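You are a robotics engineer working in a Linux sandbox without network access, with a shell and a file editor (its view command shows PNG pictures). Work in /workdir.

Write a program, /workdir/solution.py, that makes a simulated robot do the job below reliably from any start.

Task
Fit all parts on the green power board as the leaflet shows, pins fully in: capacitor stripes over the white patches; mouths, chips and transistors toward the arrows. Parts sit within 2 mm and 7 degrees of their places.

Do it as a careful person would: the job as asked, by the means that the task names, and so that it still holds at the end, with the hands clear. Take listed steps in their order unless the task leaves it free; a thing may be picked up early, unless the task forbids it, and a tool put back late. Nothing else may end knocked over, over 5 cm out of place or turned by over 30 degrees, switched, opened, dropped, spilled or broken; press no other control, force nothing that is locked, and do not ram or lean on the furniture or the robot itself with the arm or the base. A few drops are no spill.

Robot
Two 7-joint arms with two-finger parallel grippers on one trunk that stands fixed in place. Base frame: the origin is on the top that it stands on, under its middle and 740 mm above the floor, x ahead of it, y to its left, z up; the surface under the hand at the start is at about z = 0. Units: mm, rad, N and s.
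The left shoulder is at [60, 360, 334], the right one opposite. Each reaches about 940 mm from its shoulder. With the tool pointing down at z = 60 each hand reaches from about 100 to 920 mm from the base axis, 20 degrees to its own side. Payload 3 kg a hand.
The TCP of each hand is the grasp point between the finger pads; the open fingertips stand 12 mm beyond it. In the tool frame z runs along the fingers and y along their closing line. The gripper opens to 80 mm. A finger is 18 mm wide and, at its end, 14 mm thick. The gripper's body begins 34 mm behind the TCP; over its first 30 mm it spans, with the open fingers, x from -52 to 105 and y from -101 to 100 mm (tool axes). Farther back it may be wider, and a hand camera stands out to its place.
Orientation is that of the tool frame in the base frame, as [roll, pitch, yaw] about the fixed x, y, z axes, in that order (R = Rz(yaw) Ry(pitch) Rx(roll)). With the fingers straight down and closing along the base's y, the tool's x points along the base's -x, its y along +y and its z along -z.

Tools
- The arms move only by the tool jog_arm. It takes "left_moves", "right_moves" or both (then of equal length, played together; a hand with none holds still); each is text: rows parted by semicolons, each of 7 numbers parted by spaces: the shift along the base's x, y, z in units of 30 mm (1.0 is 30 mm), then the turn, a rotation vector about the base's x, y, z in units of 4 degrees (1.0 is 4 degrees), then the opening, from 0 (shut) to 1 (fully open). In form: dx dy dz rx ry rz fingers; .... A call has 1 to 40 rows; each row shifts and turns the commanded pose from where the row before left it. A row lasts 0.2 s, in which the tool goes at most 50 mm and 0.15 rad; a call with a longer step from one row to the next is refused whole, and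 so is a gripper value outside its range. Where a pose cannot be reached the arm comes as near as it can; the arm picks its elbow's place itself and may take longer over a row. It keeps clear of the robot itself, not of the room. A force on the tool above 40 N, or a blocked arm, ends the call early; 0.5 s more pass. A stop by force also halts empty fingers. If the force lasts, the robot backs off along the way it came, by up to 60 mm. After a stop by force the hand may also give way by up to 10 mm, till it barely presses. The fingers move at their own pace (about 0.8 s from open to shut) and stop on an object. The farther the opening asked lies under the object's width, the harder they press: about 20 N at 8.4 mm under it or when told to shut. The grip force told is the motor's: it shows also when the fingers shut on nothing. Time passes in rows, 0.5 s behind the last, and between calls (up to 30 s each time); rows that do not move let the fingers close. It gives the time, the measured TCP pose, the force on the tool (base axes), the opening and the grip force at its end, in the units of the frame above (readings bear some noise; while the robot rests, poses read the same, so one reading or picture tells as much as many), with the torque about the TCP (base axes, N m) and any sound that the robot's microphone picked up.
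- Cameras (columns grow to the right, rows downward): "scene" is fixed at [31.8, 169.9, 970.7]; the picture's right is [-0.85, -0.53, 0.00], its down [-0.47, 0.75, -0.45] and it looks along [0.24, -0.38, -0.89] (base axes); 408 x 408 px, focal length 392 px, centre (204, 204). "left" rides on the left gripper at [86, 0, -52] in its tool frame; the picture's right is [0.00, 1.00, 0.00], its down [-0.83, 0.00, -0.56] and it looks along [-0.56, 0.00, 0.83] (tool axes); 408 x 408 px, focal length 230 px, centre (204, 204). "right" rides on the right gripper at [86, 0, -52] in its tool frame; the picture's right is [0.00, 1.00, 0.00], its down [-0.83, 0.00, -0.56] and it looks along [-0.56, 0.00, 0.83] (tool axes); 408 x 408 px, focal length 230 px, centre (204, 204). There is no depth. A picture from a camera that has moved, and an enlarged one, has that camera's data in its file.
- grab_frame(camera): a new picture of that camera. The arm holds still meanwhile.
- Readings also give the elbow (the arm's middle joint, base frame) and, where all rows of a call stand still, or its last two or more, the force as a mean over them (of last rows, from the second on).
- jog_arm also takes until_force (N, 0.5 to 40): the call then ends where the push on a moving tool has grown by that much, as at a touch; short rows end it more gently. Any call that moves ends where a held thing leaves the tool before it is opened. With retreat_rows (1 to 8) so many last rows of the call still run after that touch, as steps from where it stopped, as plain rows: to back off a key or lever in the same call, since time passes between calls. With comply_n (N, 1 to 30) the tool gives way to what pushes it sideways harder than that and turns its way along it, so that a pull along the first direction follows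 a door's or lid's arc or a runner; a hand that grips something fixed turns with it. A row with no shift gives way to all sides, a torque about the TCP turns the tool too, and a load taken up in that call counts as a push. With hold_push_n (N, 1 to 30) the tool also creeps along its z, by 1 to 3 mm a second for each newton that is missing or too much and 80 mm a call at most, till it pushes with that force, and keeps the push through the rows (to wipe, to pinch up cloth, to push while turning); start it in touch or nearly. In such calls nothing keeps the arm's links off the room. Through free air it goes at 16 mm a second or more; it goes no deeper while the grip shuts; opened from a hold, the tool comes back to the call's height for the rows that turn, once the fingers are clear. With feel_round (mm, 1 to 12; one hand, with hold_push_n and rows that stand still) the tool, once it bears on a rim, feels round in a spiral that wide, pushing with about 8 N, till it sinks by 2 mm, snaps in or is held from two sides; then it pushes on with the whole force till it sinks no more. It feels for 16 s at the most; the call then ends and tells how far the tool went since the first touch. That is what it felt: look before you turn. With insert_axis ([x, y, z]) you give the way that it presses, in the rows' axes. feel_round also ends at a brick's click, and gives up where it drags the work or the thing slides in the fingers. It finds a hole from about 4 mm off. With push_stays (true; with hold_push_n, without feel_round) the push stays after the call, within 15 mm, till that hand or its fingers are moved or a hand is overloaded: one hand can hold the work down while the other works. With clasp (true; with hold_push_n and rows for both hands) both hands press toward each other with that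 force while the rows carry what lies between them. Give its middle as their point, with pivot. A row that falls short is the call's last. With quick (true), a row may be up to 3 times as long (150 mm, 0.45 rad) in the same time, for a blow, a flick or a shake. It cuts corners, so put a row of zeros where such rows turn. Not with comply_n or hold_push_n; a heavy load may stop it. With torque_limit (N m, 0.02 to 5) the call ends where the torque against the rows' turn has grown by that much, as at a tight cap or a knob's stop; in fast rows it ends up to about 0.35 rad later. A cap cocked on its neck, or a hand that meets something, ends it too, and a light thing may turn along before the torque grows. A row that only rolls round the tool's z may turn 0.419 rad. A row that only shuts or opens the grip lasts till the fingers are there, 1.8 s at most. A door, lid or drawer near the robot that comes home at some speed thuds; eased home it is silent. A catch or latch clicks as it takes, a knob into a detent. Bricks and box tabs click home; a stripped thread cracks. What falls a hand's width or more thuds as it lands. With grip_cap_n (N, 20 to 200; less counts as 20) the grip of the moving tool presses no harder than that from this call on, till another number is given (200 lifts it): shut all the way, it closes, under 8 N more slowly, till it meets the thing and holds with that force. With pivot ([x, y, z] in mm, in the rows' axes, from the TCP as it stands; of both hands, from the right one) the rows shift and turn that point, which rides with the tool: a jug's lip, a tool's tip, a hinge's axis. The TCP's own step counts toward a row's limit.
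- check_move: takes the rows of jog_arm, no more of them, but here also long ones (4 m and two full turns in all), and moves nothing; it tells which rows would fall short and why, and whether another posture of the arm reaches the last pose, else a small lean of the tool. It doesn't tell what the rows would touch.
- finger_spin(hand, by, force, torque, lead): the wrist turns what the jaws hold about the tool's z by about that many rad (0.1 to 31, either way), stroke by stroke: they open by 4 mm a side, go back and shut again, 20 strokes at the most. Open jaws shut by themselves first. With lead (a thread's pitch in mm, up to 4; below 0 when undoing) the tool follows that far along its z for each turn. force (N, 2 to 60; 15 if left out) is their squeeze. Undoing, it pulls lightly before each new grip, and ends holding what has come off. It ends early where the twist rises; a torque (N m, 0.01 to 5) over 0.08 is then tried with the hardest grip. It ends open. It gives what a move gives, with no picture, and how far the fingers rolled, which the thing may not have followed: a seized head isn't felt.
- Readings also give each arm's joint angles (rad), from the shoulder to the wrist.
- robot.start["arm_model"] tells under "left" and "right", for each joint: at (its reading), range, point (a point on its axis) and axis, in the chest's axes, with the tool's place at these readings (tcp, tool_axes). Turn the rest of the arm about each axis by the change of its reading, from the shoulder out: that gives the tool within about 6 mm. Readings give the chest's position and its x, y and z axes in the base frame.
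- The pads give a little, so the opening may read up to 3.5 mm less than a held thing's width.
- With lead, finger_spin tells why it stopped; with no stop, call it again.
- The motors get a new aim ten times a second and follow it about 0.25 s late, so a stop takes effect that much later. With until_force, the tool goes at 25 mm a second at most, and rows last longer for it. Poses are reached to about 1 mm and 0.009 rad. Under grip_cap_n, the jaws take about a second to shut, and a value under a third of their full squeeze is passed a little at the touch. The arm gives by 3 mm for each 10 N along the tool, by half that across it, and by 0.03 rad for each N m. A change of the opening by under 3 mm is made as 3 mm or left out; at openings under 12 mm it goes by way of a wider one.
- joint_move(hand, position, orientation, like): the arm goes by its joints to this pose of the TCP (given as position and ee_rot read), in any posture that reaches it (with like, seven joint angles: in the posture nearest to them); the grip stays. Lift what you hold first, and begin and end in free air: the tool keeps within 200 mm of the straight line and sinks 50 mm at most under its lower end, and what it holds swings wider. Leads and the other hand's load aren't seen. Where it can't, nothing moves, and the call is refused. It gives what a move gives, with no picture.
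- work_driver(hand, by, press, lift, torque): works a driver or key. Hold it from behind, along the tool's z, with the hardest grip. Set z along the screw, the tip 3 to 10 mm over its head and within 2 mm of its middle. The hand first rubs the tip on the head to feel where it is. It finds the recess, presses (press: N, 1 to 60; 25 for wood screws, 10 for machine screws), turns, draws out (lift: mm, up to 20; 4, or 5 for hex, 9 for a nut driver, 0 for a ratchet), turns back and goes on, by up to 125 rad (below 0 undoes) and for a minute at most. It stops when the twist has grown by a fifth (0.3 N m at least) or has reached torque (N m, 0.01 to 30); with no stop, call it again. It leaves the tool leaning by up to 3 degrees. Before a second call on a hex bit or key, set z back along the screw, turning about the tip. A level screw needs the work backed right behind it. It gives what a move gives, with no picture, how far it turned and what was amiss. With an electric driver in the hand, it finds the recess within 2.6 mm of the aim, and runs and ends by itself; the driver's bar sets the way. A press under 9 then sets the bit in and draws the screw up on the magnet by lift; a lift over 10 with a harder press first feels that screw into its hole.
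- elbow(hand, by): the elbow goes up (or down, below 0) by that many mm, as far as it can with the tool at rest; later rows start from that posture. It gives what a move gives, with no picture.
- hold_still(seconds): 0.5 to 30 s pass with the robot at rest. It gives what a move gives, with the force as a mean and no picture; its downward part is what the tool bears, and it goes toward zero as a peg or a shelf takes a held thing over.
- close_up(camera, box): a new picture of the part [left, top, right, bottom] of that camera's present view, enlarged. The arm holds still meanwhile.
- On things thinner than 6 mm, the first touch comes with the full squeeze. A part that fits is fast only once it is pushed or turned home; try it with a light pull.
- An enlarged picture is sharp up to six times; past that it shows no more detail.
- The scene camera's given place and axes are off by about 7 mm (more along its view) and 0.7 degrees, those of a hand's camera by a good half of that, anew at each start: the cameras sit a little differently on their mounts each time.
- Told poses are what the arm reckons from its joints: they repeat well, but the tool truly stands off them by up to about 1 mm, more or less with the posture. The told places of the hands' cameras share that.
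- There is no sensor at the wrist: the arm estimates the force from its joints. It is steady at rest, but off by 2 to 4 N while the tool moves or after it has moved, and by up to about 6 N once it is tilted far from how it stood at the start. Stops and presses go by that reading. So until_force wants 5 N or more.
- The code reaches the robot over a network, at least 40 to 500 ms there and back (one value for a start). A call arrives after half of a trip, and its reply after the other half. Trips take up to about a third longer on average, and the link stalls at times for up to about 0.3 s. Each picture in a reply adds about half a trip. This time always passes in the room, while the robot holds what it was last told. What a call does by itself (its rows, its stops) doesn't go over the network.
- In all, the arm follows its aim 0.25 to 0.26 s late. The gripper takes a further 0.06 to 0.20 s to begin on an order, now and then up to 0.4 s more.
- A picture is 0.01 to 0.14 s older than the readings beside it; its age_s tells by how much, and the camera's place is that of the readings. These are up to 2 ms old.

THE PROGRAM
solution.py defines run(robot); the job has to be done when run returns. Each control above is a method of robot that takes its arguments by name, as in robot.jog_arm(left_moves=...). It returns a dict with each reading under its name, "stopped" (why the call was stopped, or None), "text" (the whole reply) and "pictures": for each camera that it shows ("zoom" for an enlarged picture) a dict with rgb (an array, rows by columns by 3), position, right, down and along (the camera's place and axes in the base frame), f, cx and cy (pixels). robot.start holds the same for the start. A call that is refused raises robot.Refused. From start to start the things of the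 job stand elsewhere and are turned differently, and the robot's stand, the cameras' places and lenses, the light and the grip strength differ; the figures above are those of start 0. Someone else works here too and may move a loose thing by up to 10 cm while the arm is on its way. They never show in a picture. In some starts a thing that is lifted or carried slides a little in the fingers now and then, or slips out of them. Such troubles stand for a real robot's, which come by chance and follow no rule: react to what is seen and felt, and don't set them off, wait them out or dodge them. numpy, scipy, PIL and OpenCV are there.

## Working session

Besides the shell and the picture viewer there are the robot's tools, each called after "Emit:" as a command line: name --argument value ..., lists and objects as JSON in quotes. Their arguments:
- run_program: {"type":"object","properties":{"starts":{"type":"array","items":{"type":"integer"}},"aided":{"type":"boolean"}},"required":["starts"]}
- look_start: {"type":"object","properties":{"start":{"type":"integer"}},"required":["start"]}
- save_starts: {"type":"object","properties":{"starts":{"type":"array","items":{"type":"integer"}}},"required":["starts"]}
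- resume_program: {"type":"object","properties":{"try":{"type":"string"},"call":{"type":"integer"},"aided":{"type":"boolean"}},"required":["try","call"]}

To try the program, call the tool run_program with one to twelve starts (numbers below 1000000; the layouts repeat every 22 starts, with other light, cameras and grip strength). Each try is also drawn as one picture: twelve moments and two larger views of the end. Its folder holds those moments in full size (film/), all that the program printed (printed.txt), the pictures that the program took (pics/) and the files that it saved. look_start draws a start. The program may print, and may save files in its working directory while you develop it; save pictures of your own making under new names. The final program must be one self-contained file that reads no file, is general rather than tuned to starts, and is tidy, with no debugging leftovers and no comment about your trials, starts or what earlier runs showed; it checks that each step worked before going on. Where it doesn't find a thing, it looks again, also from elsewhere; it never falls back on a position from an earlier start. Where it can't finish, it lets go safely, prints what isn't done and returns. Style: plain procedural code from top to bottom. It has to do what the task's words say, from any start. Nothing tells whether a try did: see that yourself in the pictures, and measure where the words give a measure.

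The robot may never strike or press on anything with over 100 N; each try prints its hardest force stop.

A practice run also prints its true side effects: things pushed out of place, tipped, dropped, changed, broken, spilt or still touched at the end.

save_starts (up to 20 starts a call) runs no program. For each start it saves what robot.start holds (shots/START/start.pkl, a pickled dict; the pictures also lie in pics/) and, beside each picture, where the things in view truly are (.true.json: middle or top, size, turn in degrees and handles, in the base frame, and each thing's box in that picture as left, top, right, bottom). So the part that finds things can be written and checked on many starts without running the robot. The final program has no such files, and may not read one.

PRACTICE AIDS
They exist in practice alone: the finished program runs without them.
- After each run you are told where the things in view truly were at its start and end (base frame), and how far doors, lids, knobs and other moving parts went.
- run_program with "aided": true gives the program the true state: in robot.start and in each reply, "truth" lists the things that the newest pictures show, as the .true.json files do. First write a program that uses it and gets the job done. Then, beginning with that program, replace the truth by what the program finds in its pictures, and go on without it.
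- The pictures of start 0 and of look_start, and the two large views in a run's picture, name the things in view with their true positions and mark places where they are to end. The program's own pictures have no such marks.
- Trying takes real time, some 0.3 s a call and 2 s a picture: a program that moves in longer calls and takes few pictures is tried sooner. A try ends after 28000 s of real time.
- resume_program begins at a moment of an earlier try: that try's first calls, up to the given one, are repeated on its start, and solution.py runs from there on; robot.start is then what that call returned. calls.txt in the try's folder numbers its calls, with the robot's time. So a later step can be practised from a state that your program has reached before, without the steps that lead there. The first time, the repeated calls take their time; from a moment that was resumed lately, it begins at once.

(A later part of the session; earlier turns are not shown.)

```bash
cd /workdir && cat src/p7_plan.py
```

```text
# ---------------------------------------------------------------- choosing grips
# A grip is a dict: the tool's pose in the part's frame, the part's width there, and a cost.

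STANDOFF = 45  # from here the hand looks at a part before it closes in
APPROACH = 110  # from here it comes straight at the other hand
HOVER = 44  # a part's height over its place, clear of all that is fitted
SPARE = 9  # how much wider than a part the fingers are while it changes hands
RELEASE = 5  # how much they open over the board


def pad_contact(kind, pose):
    """The grip with this tool pose, centred on the part, or None if the pads would not hold there."""
    skin = MODELS[kind]["skin"]
    x, y, z = carry(inverse(pose), skin[:, :3]).T
    passed = (np.abs(x) < 9.8) & (z < 12.5)
    if passed.sum() < 20:
        return None
    low, high = y[passed].min(), y[passed].max()
    facing, pad = skin[:, 3:6] @ pose[:3, 1], (np.abs(x) < 9) & (z < 12) & (z > -8)
    flat = np.c_[skin[:, :3] @ np.cross(pose[:3, 1], [0, 0, 1]), skin[:, 2]]
    patches = [flat[pad & (y > high - 1.4) & (facing > 0.9)], flat[pad & (y < low + 1.4) & (facing < -0.9)]]
    if min(map(len, patches)) < 8:
        return None
    first, last = np.maximum(*(p.min(0) for p in patches)) - 0.5, np.minimum(*(p.max(0) for p in patches)) + 0.5
    across, upward = last - first
    if across < 4 or upward < 5 or kind in ROUND and min(-first[0], last[0]) < 3:
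        return None
    cost = max(7 - across, 0) / 4 + max(16 - across, 0) / 40 + max(13 - upward, 0) / 10
    return dict(pose=pose @ shift(0, (low + high) / 2, 0), width=high - low, cost=cost)


def grip_poses(kind, slants, levels):
    """Tool poses that come at the part's axis at these slants from its top, and at these levels."""
    for closing, slant, level in itertools.product(range(0, 360, 15 if kind in ROUND else 90), slants, levels):
        yield turn("z", closing) @ shift(0, 0, level) @ turn("y", slant) @ DOWN @ shift(0, 0, -6), slant


def seat_effort(hand, number, grip, margin=1):
    """What it costs to set a part into its place with this grip, or None if that can't be done."""
    seat = S["board"] @ place_pose(number) @ grip["pose"]
    if seat[2, 2] > -0.78 or hand_room(seat, grip["width"] + RELEASE - 1 + margin, margin) < 0.2 + margin:
        return None
    work = effort(hand, [seat, shift(0, 0, HOVER) @ seat])
    return None if work is None else work + 0.5 * (hand_room(seat, grip["width"] + RELEASE, 3) < 2.5)


def seating_grips(number):
    """The grips from the top with which either hand can set a part into its place, the best first."""
    kind, found = PLACES[number][0], []
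    for pose, slant in grip_poses(kind, (0, -12, 12, -24, 24), np.arange(9, 2 * MODELS[kind]["middle"][2], 2.5)):
        grip = pad_contact(kind, pose)
        for hand in HANDS if grip else ():
            work = seat_effort(hand, number, grip)
            if work is not None:
                found.append(dict(grip, hand=hand, use="seat", cost=grip["cost"] + work + abs(slant) / 25))
    return sorted(found, key=lambda grip: grip["cost"])


def lifted(T):
    """Where a part is taken from this pose: mostly up, and somewhat back along the fingers."""
    return shift(0, 0, 25) @ back(T, 25)


def pick_cost(hand, pose, grip):
    """The grip with its opening and its cost for taking up a part that lies at this pose, or None."""
    T = pose @ grip["pose"]
    lean = angle(T[:3, 2], [0, 0, -1])
    for spare, margin, extra in ((10, 3, 0), (7, 3, 0.2), (6, 1, 0.6), (4, 1, 1.2)) if lean < 52 else ():
        if all(hand_room(back(T, d), grip["width"] + spare, margin) > 0.9 for d in (0, 12, 25, STANDOFF)):
            work = effort(hand, [T, back(T, STANDOFF), lifted(T)])
            if work is None:
                return None
            return dict(grip, hand=hand, opening=grip["width"] + spare, cost=grip["cost"] + work + extra + (lean / 35) ** 2)
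    return None


def picking_grips(kind, pose):
    """All grips with which either hand can take up a part as it lies, the best first."""
    height, found = 2 * MODELS[kind]["middle"][2], []
    slants = [sign * slant for slant in (15, 30, 45, 60, 75, 90, 100, 110, 120, 135, 160) for sign in (1, -1)] + [0, 180]
    for grip_pose, slant in grip_poses(kind, slants, (-2.5, 0, height / 2, height - 8, height)):
        T = pose @ grip_pose
        if T[2, 2] > -0.62:
            continue
        width = (pad_contact(kind, grip_pose) or {"width": None})["width"]
        for margin in (3, 1) if width else ():
            short = 1.2 - min(headroom(carry(T, finger_skin(width + spare)), margin) for spare in (0, 5, 10 if margin == 3 else 6))
            grip = short < 9 and pad_contact(kind, back(grip_pose, max(short, 0) / -T[2, 2]))
            options = [pick_cost(hand, pose, grip) for hand in HANDS] if grip else []
            if any(options):
                found += filter(None, options)
                break
    return sorted(found, key=lambda grip: grip["cost"])


def rough_grips(kind, pose):
    """Grips from any side, which hold a part just well enough to move it out of a tight spot; the best first."""
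    model, found = MODELS[kind], []
    points, middle = carry(pose, np.vstack([model["skin"][::2, :3], model["pins"], model["tips"]])), carry(pose, model["middle"])
    for heading, lean, roll, aside in itertools.product(range(0, 360, 10), (0, -15, -27, 15, 30, 42, 50), (0, -12, 12), (0, -7, 7, -13, 13)):
        T = placed(turn("z", heading) @ turn("y", lean) @ turn("x", roll) @ DOWN, middle) @ shift(aside, 0, -7)
        along = np.abs(T[:3, 1] @ pose[:3, :3])
        askew = np.degrees(np.arccos(min(1, np.hypot(*along[:2]) if kind in ROUND else along[:2].max())))
        x, y, z = carry(inverse(T), points).T
        passed = (np.abs(x) < 10) & (z < 13)
        if passed.sum() < 10 or along[2] > 0.7 or foot_room(T) < -15:  # pins that point at a pad would stick in it
            continue
        low, high = y[passed].min(), y[passed].max()
        T = T @ shift(0, (low + high) / 2, 0)
        short = max(0, 1.2 - min(headroom(carry(T, finger_skin(high - low + spare)), 1) for spare in (0, 6))) / -T[2, 2]
        pad = (np.abs(x) < 9) & (z + short < 10.5)
        if short < 12 and (pad & (y < low + 1.5)).any() and (pad & (y > high - 1.5)).any():
            cost = 2 + (askew / 22) ** 2 + short / 4 + (aside / 9) ** 2
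            found.append(dict(pose=inverse(pose) @ back(T, short), width=high - low, cost=cost, rough=True, use="move"))
    for grip in sorted(found, key=lambda grip: grip["cost"]):
        yield from filter(None, [pick_cost(hand, pose, grip) for hand in HANDS])


def sticks_in_foam(kind, pose):
    tips = carry(pose, MODELS[kind]["tips"])
    low = tips[tips[:, 2] < FOAM_TOP + 1.5]
    return pose[2, 2] > 0.6 and S["foam"][map_cells(low[:, None] + 3 * BALL)].any()


def tilted(T, fulcrum, degrees):
    """The tool's pose tilted sideways over a spot under one of its fingers."""
    side = unit((fulcrum - T[:3, 3]) @ T[:3, 1] * T[:3, 1])
    return twist(np.cross([0, 0, 1], side) * np.radians(degrees), fulcrum) @ shift(*-fulcrum) @ T


def prying_grips(kind, pose):
    """Grips with one fingertip on the foam, over which the hand can tilt and so draw the pins out."""
    points, found = carry(pose, MODELS[kind]["skin"][:, :3]), []
    ahead = np.degrees(np.arctan2(pose[1, 0], pose[0, 0]))
    for heading, slant, side in itertools.product(range(0, 360, 15 if kind in ROUND else 90), (0, -15, 15, 28), (1, -1)):
        T = placed(turn("z", ahead + heading) @ turn("y", slant) @ DOWN, carry(pose, [0, 0, 10])) @ shift(0, 0, 2)
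        T = back(T, (FOAM_TOP + 1.5 - carry(T, finger_skin(0))[:, 2].min()) / -T[2, 2])
        across = carry(inverse(T), points)[:, 1]
        T, width = T @ shift(0, (across.min() + across.max()) / 2, 0), np.ptp(across)
        fulcrum = carry(T, [-9 * np.sign(round(T[2, 0], 1)), side * (width / 2 + 11), 12])
        if not S["foam"][map_cells(fulcrum + 3 * BALL)].all():
            continue
        for hand in HANDS:
            grip = pick_cost(hand, pose, dict(pose=inverse(pose) @ T, width=width, cost=width / 20))
            for degrees in range(30, 14, -3) if grip else ():
                end = tilted(T, fulcrum, degrees)
                if headroom(carry(end, PALM_SKIN), 3) > 5 and effort(hand, [T, end]) is not None:
                    found.append(dict(grip, use="pry", rough=True, fulcrum=fulcrum, degrees=degrees, cost=grip["cost"] - degrees / 8))
                    break
    return found


def box_distance(points, boxes):
    return np.maximum(boxes[:, 0::2] - points[:, None], points[:, None] - boxes[:, 1::2]).max(2).min()


def hands_fit(giving, taking):
    """Whether two hands can hold one part with these grips, and come and go without touching."""
    for palms in (False, True):
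        for still, moving in ((giving, taking), (taking, giving)):
            points = np.vstack([finger_skin(still["width"])] + [PALM_SKIN] * palms)
            boxes = np.vstack([finger_boxes(moving["width"], moving["width"] + SPARE)] + [PALM] * palms) - [0, 0, 0, 0, 40, 0]
            if box_distance(carry(inverse(moving["pose"]) @ still["pose"], points), boxes) < 2:
                return False
    return True


def finger_clash(giving, taking):
    """A quick test that sorts out most pairs of grips: whether the fingertips are in each other's way."""
    tips = [(x, y * (giving["width"] / 2 + 7), z) for x in (-9, 9) for y in (-1, 1) for z in (0, 6, 12)]
    boxes = finger_boxes(taking["width"], taking["width"] + SPARE)
    return box_distance(carry(inverse(taking["pose"]) @ giving["pose"], tips), boxes) < 2


def best_taking(giving, seating, near=None):
    """The best of the seating grips with which the other hand can take a part over, if possible near a given one."""
    for taking in seating if near is None else sorted(seating, key=lambda grip: grip["cost"] + apart(grip["pose"], near)[1] / 40):
        if taking["hand"] != giving["hand"] and not finger_clash(giving, taking) and hands_fit(giving, taking):
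            return taking
    return None


def has_failed(hand, T, failed):
    return any(hand == other and apart(T, at)[0] < 25 and apart(T, at)[1] < 20 for other, at in failed)


def untried(grips, pose, failed, ready):
    """The grips unlike those that have failed, the best first; those that a ready hand has little way to cost less."""
    found = []
    for grip in filter(None, grips):
        T = pose @ grip["pose"]
        if not has_failed(grip["hand"], T, failed):
            detour = 0 if ready is None else min(apart(T, tool(ready))[1] / 50, 0.8) if grip["hand"] == ready else 1
            found.append(dict(grip, cost=grip["cost"] + detour))
    return sorted(found, key=lambda grip: grip["cost"])


def choose_grip(kind, pose, seating, failed, ready=None):
    """The best grip for a loose part. Its "use" is "seat", "hand over", "move", "pry" or "shove"."""
    options = untried(prying_grips(kind, pose), pose, failed, ready) if sticks_in_foam(kind, pose) else []
    if options:
        return options[0]
    options = untried([pick_cost(grip["hand"], pose, grip) for grip in seating], pose, failed, ready)
    picking = untried(picking_grips(kind, pose), pose, failed, ready)
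    options += [dict(grip, use="move", cost=grip["cost"] + 4) for grip in picking[:1]]
    for grip in [grip for grip in picking if grip["pose"][2, 2] > -0.3 and grip["pose"][2, 0] < 0][:40]:
        if not seating or grip["cost"] + 0.5 + seating[0]["cost"] > min(option["cost"] for option in options):
            break
        taking = best_taking(grip, seating)
        if taking:
            options.append(dict(grip, use="hand over", cost=grip["cost"] + taking["cost"] + 0.5))
    if not options:
        rough = (grip for grip in rough_grips(kind, pose) if not has_failed(grip["hand"], pose @ grip["pose"], failed))
        options = untried(itertools.islice(rough, 12), pose, failed, ready)
    return min(options, key=lambda grip: grip["cost"]) if options else choose_shove(kind, pose, failed)


def ways_out(kind, pose):
    """The shifts along the bench that bring a part more into the open, the best first."""
    points, middle = carry(pose, MODELS[kind]["skin"][::3, :3]), carry(pose, MODELS[kind]["middle"])
    H, ground = S["heights"][0], max(points[:, 2].min(), 0) + 3
    tall, low = (cv2.distanceTransform((H < z).astype(np.uint8), cv2.DIST_L2, 5) for z in (60, ground))
    openness, ways = np.minimum(tall / 100, 1) + np.minimum(low / 90, 0.5), []
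    for heading, length in itertools.product(range(0, 360, 15), (25, 40, 60, 85)):
        way = carry(turn("z", heading), [length, 0, 0])
        swept = map_cells(points + np.linspace(12 / length * way, way, length // 8)[:, None])
        gain = openness[map_cells(middle + way)] - openness[map_cells(middle)]
        rolling = (kind in ROUND) * np.linalg.norm(np.cross(way, pose[:3, 2])) * (abs(pose[2, 2]) < 0.5)
        if gain > 0.02 and rolling < 45 and np.maximum(S["furniture"][swept], FOAM_TOP * S["foam"][swept]).max() < ground:
            ways.append((length / 500 - gain + rolling / 150 + 0.4 * (H[swept].max() > ground), way))
    return [way for _, way in sorted(ways, key=lambda item: item[0])]


def fingertips():
    """The hand in many attitudes, with a fingertip (or both, shut) on the origin: pose, opening, and points of that tip."""
    attitudes = itertools.product((0, -15, -27, 20, 40, 46, 52), (0, -10, 10, -20, 20), (0, 1, -1), range(0, 360, 15))
    for lean, roll, finger, heading in sorted(attitudes, key=lambda a: abs(a[0]) + abs(a[1]) + 10 * abs(a[2])):
        if roll * finger >= 0:
            T, skin = turn("z", heading) @ turn("y", lean) @ turn("x", roll) @ DOWN, finger_skin(80 * abs(finger))
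            tip = carry(T, np.resize(skin[skin[:, 1] * finger <= 0], skin.shape))
            lowest = tip[tip[:, 2] < tip[:, 2].min() + 0.3].mean(0)
            yield shift(*-lowest) @ T, 80 * abs(finger), tip - lowest


def starts_behind(kind, tips, points, along):
    """Where the tips can stand just behind a part, at best with a flat side across its middle: numbers, places, cost."""
    middle = [*(points.min(0) + points.max(0))[:2] / 2, FOAM_TOP * (points[:, 2].min() > FOAM_TOP / 2) + 1.6]
    across, low = np.cross([0, 0, 1], along), tips[..., 2] < np.ptp(points[:, 2])
    depth, side = np.where(low, tips @ along, -99), tips @ across
    face = depth > depth.max(1, keepdims=True) - 2.5
    left, right = np.where(face, side, 99).min(1), np.where(face, side, -99).max(1)
    behind, flat = depth.max(1) + ((middle - points) @ along).max() + 4, np.flatnonzero(right - left > 10)
    choices = [(flat, aside, 0) for aside in ((left + right) / 2, left + 5, right - 5, left + 2, right - 2)]
    for off in (0, 4, 8, 12):
        if kind not in ROUND and off < np.ptp(points @ across) / 2:
            choices += [(np.arange(len(tips)), aside, 2 + off / 2) for aside in (left - off, right + off)]
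    for numbers, aside, cost in choices:
        yield numbers, middle - np.outer(behind, along) - np.outer(aside, across), cost


def starts_on_top(kind, tips, points, along):
    """Where the tips can stand on a part, to take it along by friction: numbers, places, cost."""
    top = points[points[:, 2] > points[:, 2].max() - (0.6 if kind in ROUND else 2)]
    for cost, degrees in enumerate((180, 120, 240, 60, 300, 0)):
        rim = top[np.argmax(top @ carry(turn("z", degrees), along))]
        yield np.arange(len(tips)), np.tile([*(0.6 * rim + 0.4 * top.mean(0))[:2], top[:, 2].max() - 3], (len(tips), 1)), cost / 2


def shoves(kind, pose, failed, find_starts):
    """For each way out of a tight spot, if there is one: how a fingertip can move the part along it."""
    points = carry(pose, MODELS[kind]["skin"][:, :3])
    poses, openings, tips = map(np.array, zip(*fingertips()))
    skins = np.array([carry(T, np.vstack([finger_skin(opening)[::7], PALM_SKIN[::9]])) for T, opening in zip(poses, openings)])
    balls = np.array([carry(T, HAND_BALLS[:, :3]) for T in poses])
    hands = sorted(HANDS, key=lambda hand: np.linalg.norm(S["arms"][hand]["point"][0] - pose[:3, 3]))

    def options(way):
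        stroke = way + 5 * unit(way)
        for clear, starts, cost in find_starts(kind, tips, points, unit(way)):
            for k in (1, 0, 0.5):
                clear = clear[ball_room(balls[clear] + (starts[clear] + k * stroke)[:, None]) > ARM_MARGIN]
                clear = clear[headroom(skins[clear] + (starts[clear] + k * stroke)[:, None], 1) > 1]
            for i, hand in itertools.product(clear[:30], hands):
                T = shift(*starts[i]) @ poses[i]
                path = [T, back(T, STANDOFF)] + [shift(*k * stroke) @ T for k in (0.2, 0.4, 0.7, 1)] + [lifted(shift(*stroke) @ T)]
                if not has_failed(hand, T, failed) and min(hand_room(P, openings[i], 1) for P in path) > 1:
                    work = effort(hand, path)
                    if work is not None:
                        yield dict(pose=inverse(pose) @ T, hand=hand, use="shove", way=way, stroke=stroke, width=0,
                                   opening=openings[i], cost=cost + work, on_top=find_starts is starts_on_top)

    return filter(None, (next(options(way), None) for way in ways_out(kind, pose)))


def choose_shove(kind, pose, failed):
    """Of the first shoves, that after which the part is easiest to take; if all else has been tried, any of them."""
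    stuck, options = sum(apart(pose, other)[0] < 8 for other in S["setbacks"]) > 2, []
    for find_starts in (starts_behind, starts_on_top):
        for option in itertools.islice(shoves(kind, pose, failed, find_starts), 10):
            there = shift(*option["way"]) @ pose
            grip = next(itertools.chain(picking_grips(kind, there), rough_grips(kind, there)), None)
            if grip or stuck:
                options.append(dict(option, cost=option["cost"] / 2 + (grip["cost"] if grip else 99) + 20 * option["on_top"]))
        if any(option["cost"] < 99 for option in options):
            break
    return min(options, key=lambda option: option["cost"], default=None)


def bin_in_the_way(spot):
    """The number of a bin that hems in this spot against the leaflet and can still make way, or None."""
    x, y, _ = carry(inverse(S["board"]), spot)
    index = int(x > 0)
    movable = S["bins aside"][index] < BINS[index][3] - 15
    return index if movable and y > 195 and 60 < abs(bin_pose(index)[0, 3]) - abs(x) < 250 else None


def free_spots():
    """Spots of the bare mat with room round them, those within easy reach of both arms first."""
    spots = np.array([(x, y, 0.0) for x in range(180, 600, 20) for y in range(-420, 421, 20)])
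    spots = spots[S["heights"][20][map_cells(spots[:, None] + np.array([(x, y, 0) for x, y in arc(14, step=45)]))].max(1) < 1]
    tall = cv2.distanceTransform((S["heights"][0] < 60).astype(np.uint8), cv2.DIST_L2, 5)[map_cells(spots)]
    costs, chosen = np.hypot(spots[:, 0] - 400, spots[:, 1]) + 4 * np.maximum(130 - tall, 0) + 2 * np.maximum(280 - spots[:, 0], 0), []
    for spot in spots[np.argsort(costs)]:
        if all(np.linalg.norm(spot - other) > 50 for other in chosen):
            chosen.append(spot)
    return chosen[:10]


def rest_spot(hand, kind, grip, seating, anyhow):
    """A pose of the tool at which it can leave the held part on free ground, to be taken up better from there."""
    model, pose = MODELS[kind], tool(hand) @ inverse(grip["pose"])
    up, options = -grip["pose"][:3, 2], []
    sides = [unit(up * [1, 1, 0])] if kind in ROUND else [sign * axis for axis in np.eye(3)[:2] for sign in (1, -1)]
    sides = [side for side in (np.eye(3)[2], -np.eye(3)[2], *sides) if side @ up > 0.7 and not anyhow] or [up]
    rests_at = [twist(unit(np.cross(pose[:3, :3] @ side, [0, 0, 1])) * np.radians(angle(pose[2, :3], side))) @ pose for side in sides]
    for spot in free_spots():
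        for rest, heading in itertools.product(rests_at, range(0, 360, 45)):
            there = placed(turn("z", heading) @ rest, spot) @ shift(*-model["middle"])
            there = shift(0, 0, -carry(there, model["corners"])[:, 2].min()) @ there
            T = there @ grip["pose"]
            short = max(0, 1.5 - hand_room(T, grip["width"] + SPARE, 3))
            T = shift(0, 0, short) @ T
            work = effort(hand, [T, back(T, STANDOFF), shift(0, 0, STANDOFF) @ T]) if short < 10 else None
            if work is not None:
                options.append((work + short / 3 + len(options) / 16, T, there))
        if len(options) > 16:
            break
    options.sort(key=lambda option: option[0])
    for _, T, there in options[:10] if seating else ():
        if (choose_grip(kind, there, seating, []) or {}).get("use") in ("seat", "hand over"):
            return T, there
    return options[0][1:] if options else None


def meeting(poses):
    """A pose of a part at which each hand can take its pose relative to it (given by hand), or None."""
    a, b = poses["left"][:3, 2], poses["right"][:3, 2]
    across = unit(b - a)
    up = unit(np.cross(np.cross(across, -a - b + 0.01 * poses["left"][:3, 0]), across))
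    level = np.eye(4)
    level[:3, :3] = np.cross(across, up), across, up
    spots = carry(S["board"], [(x, y, 150) for x in (-280, -230, -330, -400, 280, 230, 330) for y in (35, 90)])
    best = (np.inf, None)
    for spot in sorted(spots, key=lambda p: np.hypot(p[0] - 400, p[1])):
        for heading, pitch, roll in itertools.product((0, -25, 25), (0, -25), (0, -20, 20)):
            part = placed(turn("z", heading) @ turn("y", pitch) @ turn("x", roll) @ level, spot)
            ways = {hand: [part @ poses[hand], back(part @ poses[hand], APPROACH)] for hand in HANDS}
            cost = (abs(heading) + abs(pitch) + abs(roll)) / 150
            if cost > best[0] or not all(hand_is_clear(hand, T, 20) for hand in HANDS for T in ways[hand]):
                continue
            works = [effort(hand, ways[hand]) for hand in HANDS]
            if None not in works and cost + max(works) < best[0]:
                left, right = (posture(hand, ways[hand][0]) for hand in HANDS)
                if arm_room("left", posture("left", ways["left"][1], left), right) > 25:
                    best = (cost + max(works), part)
        if best[0] < 0.5:
            break
    return best[1]
```

```bash
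cd /workdir && cat src/p6_survey.py && cat dev/dbg.py dev/full.py
```

```text
# ---------------------------------------------------------------- looking for the loose parts

SURVEY = [(-390, -160), (-390, 150), (-130, 150), (-130, -160), (130, -160), (130, 150), (390, 150), (390, -160)]
FARTHER = [(-620, -160), (-620, 150), (-280, 300), (0, 0), (280, 300), (500, 0), (280, -330), (0, -300), (-280, -330)]
FROM_ABOVE = [(400, 90), (400, 70), (330, 60)]  # distances and elevations of the camera
FROM_ASIDE = [(340, 65), (340, 55), (300, 90)]
FROM_NEAR = [(230, 90), (230, 75), (320, 90), (320, 70), (230, 60), (400, 60)]


def pixel_grid(view):
    return np.stack(np.meshgrid(*[np.arange(len(view["rgb"]))] * 2), -1)


def open_bench(view):
    """The pixels of a picture in which neither furniture nor the hand's own fingers hide the bench."""
    pixels, fingers = pixel_grid(view), np.zeros(view["bare"].shape, np.uint8)
    for side in (1, -1):
        boxes = [(-13, 13, -3, 21, -15, 15), (-16, 16, 5, 55, -40, -15)]
        corners = np.vstack([block("black", b[0:2], b[2:4], b[4:6])[1] for b in boxes]) + [0, view["gap"] / 2, 0]
        outline = np.rint(project(view, carry(view["tool"], corners * [1, side, 1]))).astype(np.int32)
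        cv2.fillConvexPoly(fingers, cv2.convexHull(outline), 1)
    hidden = [S["furniture"][map_cells(on_level(view, pixels, z))] > z for z in (10, 20, 45, 75, 100, 128, 180)]
    return ~np.any(hidden, axis=0) & (fingers == 0)


def things_in(view):
    """The pixels that show neither mat nor foam, without specks, seams and the holes in the foam."""
    scale = view["f"] / view["camera"][2, 3]
    mask = cv2.morphologyEx((view["bare"] < 0.3).astype(np.uint8), cv2.MORPH_CLOSE, disc(0.7 * scale))
    return cv2.morphologyEx(mask, cv2.MORPH_OPEN, disc(2.8 * scale))


def silhouette(fit, view, margin):
    """The pixels of a fitted part, and those within a margin of it."""
    outline = np.rint(project(view, carry(fit["pose"], MODELS[fit["kind"]]["corners"]))).astype(np.int32)
    own = cv2.fillConvexPoly(np.zeros(view["bare"].shape, np.uint8), cv2.convexHull(outline), 1)
    return cv2.dilate(own, disc(margin * view["f"] / view["camera"][2, 3])) > 0


def surroundings(fit, view):
    """The shares of bare bench, and of the part's own colour, just round a fit."""
    around = silhouette(fit, view, 4) & ~silhouette(fit, view, 2)
    if not around.any():
        return 0, 1
    bare = view["bare"][around]
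    return bare.mean(), (likeness(view["rgb"][around], MARKS[fit["kind"]][0][0]) * (1 - bare)).mean()


def stands_out(fit, view):
    """Whether a fit is a thing of its own, and not just a corner of something bigger of its colour."""
    return surroundings(fit, view)[1] < 0.4


def note_bench(view, without=None):
    """Enters in the maps where a picture shows foam and loose things, leaving out the part of one fit."""
    things, usable = things_in(view), open_bench(view).astype(np.uint8)
    i, j = map_cells(on_level(view, [(0, 0), (0, 407), (407, 0), (407, 407)], 0))
    i, j = np.meshgrid(np.arange(i.min(), i.max() + 1), np.arange(j.min(), j.max() + 1), indexing="ij")
    cells = np.stack([i + MAP_CORNER[0], j + MAP_CORNER[1], np.full_like(i, FOAM_TOP)], -1)
    pixels = project(view, carry(S["board"], cells))
    seen = sample(usable, pixels, cv2.BORDER_CONSTANT) > 0
    known = seen & (sample(view["pads"] | (1 - things), pixels) > 0)
    S["foam"][i[known], j[known]] = sample(view["pads"], pixels)[known]
    if without:
        things[silhouette(without, view, 3)] = 0
    S["clutter"][i[seen], j[seen]] = CLUTTER * sample(things, pixels)[seen]
    underside = carry(without["pose"], MODELS[without["kind"]]["corners"])[:, 2].min() if without else 0
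    if underside > FOAM_TOP + 3:  # what the part lies on is no higher than that
        near = np.linalg.norm((carry(S["board"], cells) - middle_of(without))[..., :2], axis=2) < 40
        S["clutter"][i[near], j[near]] = np.minimum(S["clutter"][i[near], j[near]], int(underside))


def rough_fit(kind, view, spot, reach):
    tries = [refine(kind, set_down(kind, T, view["camera"][:3, 3]), [view], (3, 2), trust=ON_BENCH)
             for _, T in match_templates(kind, view, spot, reach, RESTING)[:2]]
    return max(tries, key=lambda f: f["score"])


def spot_parts(view, kinds):
    """Rough fits of all parts of these kinds that a picture from far above may show."""
    scale = view["f"] / view["camera"][2, 3]
    things = things_in(view)
    things[cv2.dilate(cv2.morphologyEx(things, cv2.MORPH_OPEN, disc(24 * scale)), disc(scale)) > 0] = 0
    things *= open_bench(view)
    fits = []
    for kind in kinds:
        spots = []
        for where, least in [(likeness(view["rgb"], paint), least) for paint, least in MARKS[kind]] + [(view["pads"], 100)]:
            painted = (where * things).astype(np.float32)
            density, area = cv2.GaussianBlur(painted, (0, 0), 7 * scale), cv2.boxFilter(painted, -1, (int(40 * scale),) * 2) * 1600
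            peaks = (area > least) & (density > least / 700) & (density == cv2.dilate(density, disc(11 * scale)))
            for spot in on_level(view, np.argwhere(peaks)[:, ::-1], 12):
                if all(np.linalg.norm(spot - other) > 10 for other in spots):
                    spots.append(spot)
        fits += [rough_fit(kind, view, spot, 14) for spot in spots]
    return [f for f in fits if f["colours"] > 0.1 and stands_out(f, view)]


def middle_of(fit):
    return carry(fit["pose"], MODELS[fit["kind"]]["middle"])


def lies_near(fit, spot, distance):
    return np.linalg.norm((middle_of(fit) - spot)[:2]) < distance


def is_loose(fit):
    """Whether a fit is not just one of the parts that are in the board already."""
    return not any(lies_near(fit, (S["board"] @ place_pose(n))[:3, 3], 11) for n in S["fitted"])


def is_buried(fit):
    """Whether a fit lies deep within a piece of furniture, where no part can be."""
    return S["furniture"][map_cells(middle_of(fit))] > middle_of(fit)[2] + 40


def quality(fit):
    return fit["colours"] + 2 * fit["edges"]


def sort_out(fits):
    """The fits, the best first, with a mark on those whose place a better one explains."""
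    kept = []
    for fit in sorted(fits, key=lambda f: -f["score"]):
        near = [other for other in kept if lies_near(other, middle_of(fit), 14)]
        if all(other["kind"] != fit["kind"] for other in near):
            kept.append(dict(fit, rival=bool(near)))
    return sorted(kept, key=lambda f: f["rival"] - quality(f))


def convincing(fit):
    return fit["colours"] > 0.05 and fit["edges"] > 0.25


def take_stock(view, kinds):
    """Notes what a picture from above shows: foam, things in the way, and parts of these kinds."""
    note_bench(view)
    S["seen"] = sort_out(S["seen"] + spot_parts(view, kinds))
    map_heights()


def scan(target, kinds, stands):
    """Looks over a stretch of the bench for parts of these kinds."""
    view = look(target * [1, 1, 0], 190, stands)
    if view:
        take_stock(view, kinds)


def scan_board(kind):
    """Looks for a part that has fallen on the board."""
    view = look(S["board"][:3, 3], 150, FROM_ASIDE[::-1])
    spots = carry(S["board"], [(x, y, BOARD_TOP + 8) for x in range(-120, 121, 30) for y in range(-60, 61, 30)])
    fits = [rough_fit(kind, view, spot, 18) for spot in spots] if view else []
    S["seen"] = sort_out(S["seen"] + sort_out([f for f in fits if is_loose(f) and convincing(f)])[:2])


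def survey(kinds, spots, stands):
    for x, y in spots:
        scan(carry(S["board"], [x, y, 0]), kinds, stands)


def examine(candidate, wary=True):
    """A close look at a part that was seen from afar: its likeliest fits and the picture, or None if it is not there."""
    kind, spot = candidate["kind"], middle_of(candidate)
    S["seen"] = [fit for fit in S["seen"] if fit is not candidate]
    view = look(spot, 80, FROM_NEAR)
    for reach in (16, 60) if view else ():
        fits = recognise(kind, view, spot, reach)
        if np.linalg.norm(middle_of(fits[0]) - spot) > 12:
            fits = sorted(fits + recognise(kind, view, middle_of(fits[0]), 12), key=merit, reverse=True)[:4]
        if not (convincing(fits[0]) and quality(fits[0]) > 0.9 and is_loose(fits[0]) and stands_out(fits[0], view)):
            continue
        if is_buried(fits[0]) or wary and surroundings(fits[0], view)[0] < 0.78 and fits[0]["edges"] + fits[0]["pins"] / 2 < 0.62:
            continue
        there = middle_of(fits[0])
        rivals = [recognise(other, view, there, 14)[0]
                  for other in {f["kind"] for f in S["seen"] if lies_near(f, there, 14)} - {kind}]
        if all(rival["score"] < fits[0]["score"] or not lies_near(rival, there, 12) for rival in rivals):
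            aside = surroundings(fits[0], view)[0] < 0.4 and look(there, 60, [(200, 55), (260, 55), (260, 45)])
            if aside:
                fits[0] = best_height(fits[0], [view, dict(aside, slack=np.eye(3))])
            S["seen"] = [f for f in S["seen"] if not lies_near(f, there, 12)]
            note_bench(view, fits[0])
            map_heights()
            return fits, view
    return None


def locate(kind):
    """Finds a loose part of this kind, looking farther and farther afield."""
    lost = S.pop("lost at", [])
    if lost:
        for spot in np.linspace(*lost, 1 + int(np.linalg.norm((lost[0] - lost[1])[:2]) / 150)):
            scan(spot, [kind], FROM_ASIDE[::-1])
        scan_board(kind)
    for stage in range(7):
        missed = []
        while candidate := next((fit for fit in S["seen"] if fit["kind"] == kind), None):
            if found := examine(candidate, stage < 3):
                return found
            missed.append(middle_of(candidate))
        if stage == 0 and missed:
            scan(missed[0], [kind], FROM_ASIDE[::-1])
        elif stage == 2:
            scan_board(kind)
        elif 0 < stage < 6:
            survey([kind], FARTHER if stage in (3, 5) else SURVEY, FROM_ABOVE if stage < 4 else FROM_ASIDE)
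    return None

import time as _t, pickle as _pk, collections as _co, traceback as _tb, re as _re, zlib as _z
np.set_printoptions(precision=2,suppress=True,linewidth=160)
_T=_co.defaultdict(lambda:[0,0.]); _LOG=open('log.txt','w'); _PF=open('pics.pkl','wb'); _EF=open('ev.pkl','wb'); _D=[0]; _NP=[0]; _CNT=_co.Counter()
_NAMES={'blue relay':'relay','yellow film capacitor':'film capacitor','large transformer':'transformer','red control card':'control card'}
def log(*a): print('%4d %4.0f'%(S.get('calls',0),S['reading']['t']),' '*_D[0],*a,file=_LOG,flush=True)
_command=command
class Cap(BaseException): pass
_T0=_t.time(); CAP=100*60
def command(name,**k):
    if _t.time()-_T0>CAP: raise Cap()
    t=_t.time(); held=dict(S['held'])
    try: r=_command(name,**k); S['calls']=S.get('calls',0)+1
    except S['robot'].Refused as e:
        log('REFUSED',name,k.get('hand'),np.round(k.get('position',0)),str(e)[:70]); raise
    finally: _T[name][0]+=1; _T[name][1]+=_t.time()-t
    if r.get('truth') is not None: S['truth']=r['truth']
    if r.get('stopped') and 'as much as was asked' not in r['stopped']:
        log('STOP',name,S.get('tag'),r['stopped'][:110],tool('left')[:3,3].round(),tool('right')[:3,3].round()); _CNT['STOP']+=1
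    if held!=S['held']: log('LOST',S.get('tag'),held,S['lost at'][0].round()); _CNT['LOST']+=1
    m=_re.search(r'[^.\n]*(thud|sound|click|crack)[^.\n]*',r.get('text',''))
    if m: log('SOUND',m.group(0)[:120]); _CNT['SOUND']+=1
    return r
_photograph=photograph
def photograph(hand,target,radius):
    v=_photograph(hand,target,radius); v['n']=_NP[0]; _NP[0]+=1
    d={k:x for k,x in v.items() if k not in('bare','pads')}
    _pk.dump(dict(d,rgb=cv2.imencode('.png',v['rgb'].round().astype(np.uint8))[1],truth=S.get('truth'),target=np.array(target),tag=S.get('tag'),call=S['calls'],joints={h:joints(h) for h in HANDS},tools={h:tool(h) for h in HANDS},gaps={h:gap(h) for h in HANDS},fitted=list(S['fitted'])),_PF); _PF.flush(); return v
def _slim(x):
    if isinstance(x,dict): return {k:_slim(v) for k,v in x.items() if k not in('rgb','bare','pads')}
    if isinstance(x,(list,tuple)): return [_slim(v) for v in x[:6]]
    return x
def _true(kind,p):
    c=[(np.linalg.norm(np.array(x['centre'])[:2]-p[:2]),i) for i,x in enumerate(S.get('truth') or []) if _NAMES.get(x['name'],x['name'])==kind and 'centre' in x]
    return (min(c)[0],S['truth'][min(c)[1]]) if c else (None,None)
def _say(x):
    if isinstance(x,dict) and 'score' in x:
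        return '<%s %s t%.0f s%.0f c%.2f e%.2f p%.2f>'%(x['kind'][:7],' '.join('%.0f'%v for v in middle_of(x)),angle(x['pose'][:3,2],[0,0,1]),x['score'],x['colours'],x['edges'],x.get('pins',0))
    if isinstance(x,dict) and 'width' in x: return '{%s %s w%.0f%s c%.1f %s sl%.0f cl%.0f}'%(x.get('hand')[0],x.get('use','B')+'R'*bool(x.get('rough')),x['width'],'+%.0f'%(x['opening']-x['width']) if 'opening' in x else '',x['cost'],' '.join('%.1f'%v for v in x['pose'][:3,3]),angle(x['pose'][:3,2],[0,0,-1]),np.degrees(np.arctan2(-x['pose'][0,1],x['pose'][1,1])))
    if isinstance(x,dict) and 'camera' in x: return 'pic%d'%x['n']
    if isinstance(x,np.ndarray): return '('+' '.join('%.0f'%v for v in (x[:3,3] if x.shape==(4,4) else x.ravel()))+')'
    if isinstance(x,(list,tuple)): return '['+' '.join(_say(v) for v in x[:3])+']' if len(x)<5 and not(x and isinstance(x[0],dict) and 'score' in x[0]) else '[%d %s]'%(len(x),_say(x[0]))
    return str(x)
def _wrap(name,args=(),tag=False,only=None,extra=None):
    f=globals()[name]
    def g(*a,**k):
        old=S.get('tag'); t=_t.process_time(); c=S.get('calls',0); n=_NP[0]
        if tag: S['tag']=name
        _D[0]+=1
        try: r=f(*a,**k)
        finally: _D[0]-=1; S['tag']=old
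        if only is None or only(r):
            _CNT[name]+=1
            log(name,*[_say(a[i]) for i in args],'->',_say(r),extra(a,r) if extra else '','p%d-%d'%(n,_NP[0]-1) if _NP[0]>n else '','cpu%.0f'%(_t.process_time()-t) if _t.process_time()-t>8 else '')
            _pk.dump((name,_slim(a),_slim(r),c,S.get('calls',0),list(S['fitted']),n,_NP[0]),_EF); _EF.flush()
        return r
    globals()[name]=g
def _vs(f):
    d,x=_true(f['kind'],middle_of(f))
    return '' if d is None else 'T:d%.0f dz%.0f t%d'%(d,carry(f['pose'],MODELS[f['kind']]['middle']-[0,0,2.2])[2]-x['centre'][2],x.get('tilt',-1))
_gaps=lambda a,r:'g%.1f/%.1f N%.0f'%(gap('left'),gap('right'),max(S['reading'][h+'_grip_force'] for h in HANDS))
_wrap('examine',(0,),True,extra=lambda a,r:_vs(r[0][0]) if r else _vs(a[0]))
_wrap('look_again',(),True,extra=lambda a,r:_vs(r or a[1][0]))
for _n,_a in (('take_hold',()),('pry',()),('hand_over',()),('inspect',())): _wrap(_n,_a,True,extra=_gaps)
_wrap('foam_follows',(),True,extra=lambda a,r:'F%s'%np.round(S['reading'][a[0]+'_wrist_force']).astype(int)); _wrap('foam_shift')
for _n,_a in (('survey',()),('scan',(0,)),('scan_board',()),('shove',(1,)),('shift_bin',(0,1)),('put_down',()),('set_in',(2,)),('sight_place',()),('peck',()),('calibrate',(0,)),('has_slipped',())): _wrap(_n,_a,True)
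for _n,_a in (('make_room',(0,)),('clear_narrows',()),('move_away',(0,)),('measure_held',(2,)),('own_fit',()),('seating_grips',(0,)),('sits',(0,1))): _wrap(_n,_a)
_wrap('choose_grip',(),only=lambda r:_D[0]<2 and S.get('tag')!='put_down')
for _n,_a in (('travel',(0,1)),('meet',(0,)),('meeting',()),('rest_spot',()),('seatable',()),('look',(0,)),('park',(0,)),('convincing',())): _wrap(_n,_a,only=lambda r,_n=_n:(r is None or r is False or r is np.False_) and _n!='convincing')
_follow=follow
def follow(hand,poses,step=42.,**o):
    r=_follow(hand,poses,step,**o)
    if S.get('tag') in('shove','pry','shift_bin') or not r: log('follow',hand[0],r,'M%.2f'%np.linalg.norm(S['reading'][hand+'_moment']),o.get('until_force',''),'off',difference(poses[-1],tool(hand))[:3].round(1),'F',S['reading'][hand+'_wrist_force'],'' if r or S['reading']['stopped'] else ' '.join(_re.findall(r'[^.\n]*(?:short|would meet|reach)[^.\n]*',S['reading']['text']))[58:150])
    return r
def _verdict(n):
    kind=PLACES[n][0]; P=S['board']@place_pose(n); d,x=_true(kind,P[:3,3])
    if d is None or d>20: return None,'?'
    m=180 if kind in EITHER_WAY else 360; e=(x['yaw']-np.degrees(np.arctan2(P[1,0],P[0,0]))+m/2)%m-m/2
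    return d<3 and abs(e)<7 and x['tilt']<5 and x['foot_top_z'][0]<19.5,'d%.1f y%.0f t%d z%d'%(d,e,x['tilt'],x['foot_top_z'][0])
_confirm=confirm
def confirm(n,hand=None):
    S['tag']='confirm'; r=_confirm(n,hand); S['tag']=None; ok,text=_verdict(n); log('CONFIRM',n,r,'truth',ok,text)
    if ok is not None and ok!=r: _CNT['wrong verdict %d'%n]+=1
    return r if not TRUST_TRUTH or not S.get('truth') else (r or ok is not False) if ok is not False or r else False
def checkpoint():
    keep={k:v for k,v in S.items() if k not in('robot','reading','heights','furniture','truth')}
    open('cp%d.pkl'%S['calls'],'wb').write(_z.compress(_pk.dumps(keep),1))
_locate=locate
def locate(kind):
    checkpoint(); log('--- locate',kind); return _locate(kind)
_fit_part=fit_part
def fit_part(n):
    t=S['reading']['t']; c=_CNT.copy(); log('=====',n,PLACES[n][0]); r=_fit_part(n); d=_CNT-c
    log('RESULT',n,r,'%.0fs'%(S['reading']['t']-t),' '.join('%s%d'%(k,d[k]) for k,lim in(('examine',1),('pry',0),('shove',0),('shift_bin',0),('make_room',0),('put_down',0),('inspect',1),('peck',1),('survey',0),('LOST',0),('STOP',0),('travel',0)) if d[k]>lim)); return r
def restore(robot,path):
    S.update(_pk.loads(_z.decompress(open(path,'rb').read()))); S.update(robot=robot,reading=robot.start); f,c=S['foam'],S['clutter']
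    map_furniture(S['leaflet'],5); S.update(foam=f,clutter=c); map_heights()
TRUST_TRUTH=True
_safely=safely
def safely(step,*a):
    def g(*a):
        try: return step(*a)
        except Exception: log('EXC',_tb.format_exc()); _CNT['EXC']+=1; raise
    return _safely(g,*a)
TRUST_TRUTH=False
_wrap('check_board',(),True); _wrap('strike_off',(0,))
_run=run
def run(robot):
    import glob
    try:
        if robot.start['t']>1:
            restore(robot,glob.glob('/workdir/runs/%s/cp%d.pkl'%RESUME)[0])
            for n in NUMBERS or missing():
                if n not in S['fitted']: fit_part(n)
            if not NUMBERS: check_board()
            clear_hands()
        else: _run(robot)
    except Cap: log('CAP'); print('cap')
    except Exception: log(_tb.format_exc()); print(_tb.format_exc()[-500:])
    checkpoint(); log('END',missing(),dict(_CNT)); print('missing',missing(),'cpu',round(_t.process_time()))
NUMBERS=[]
```

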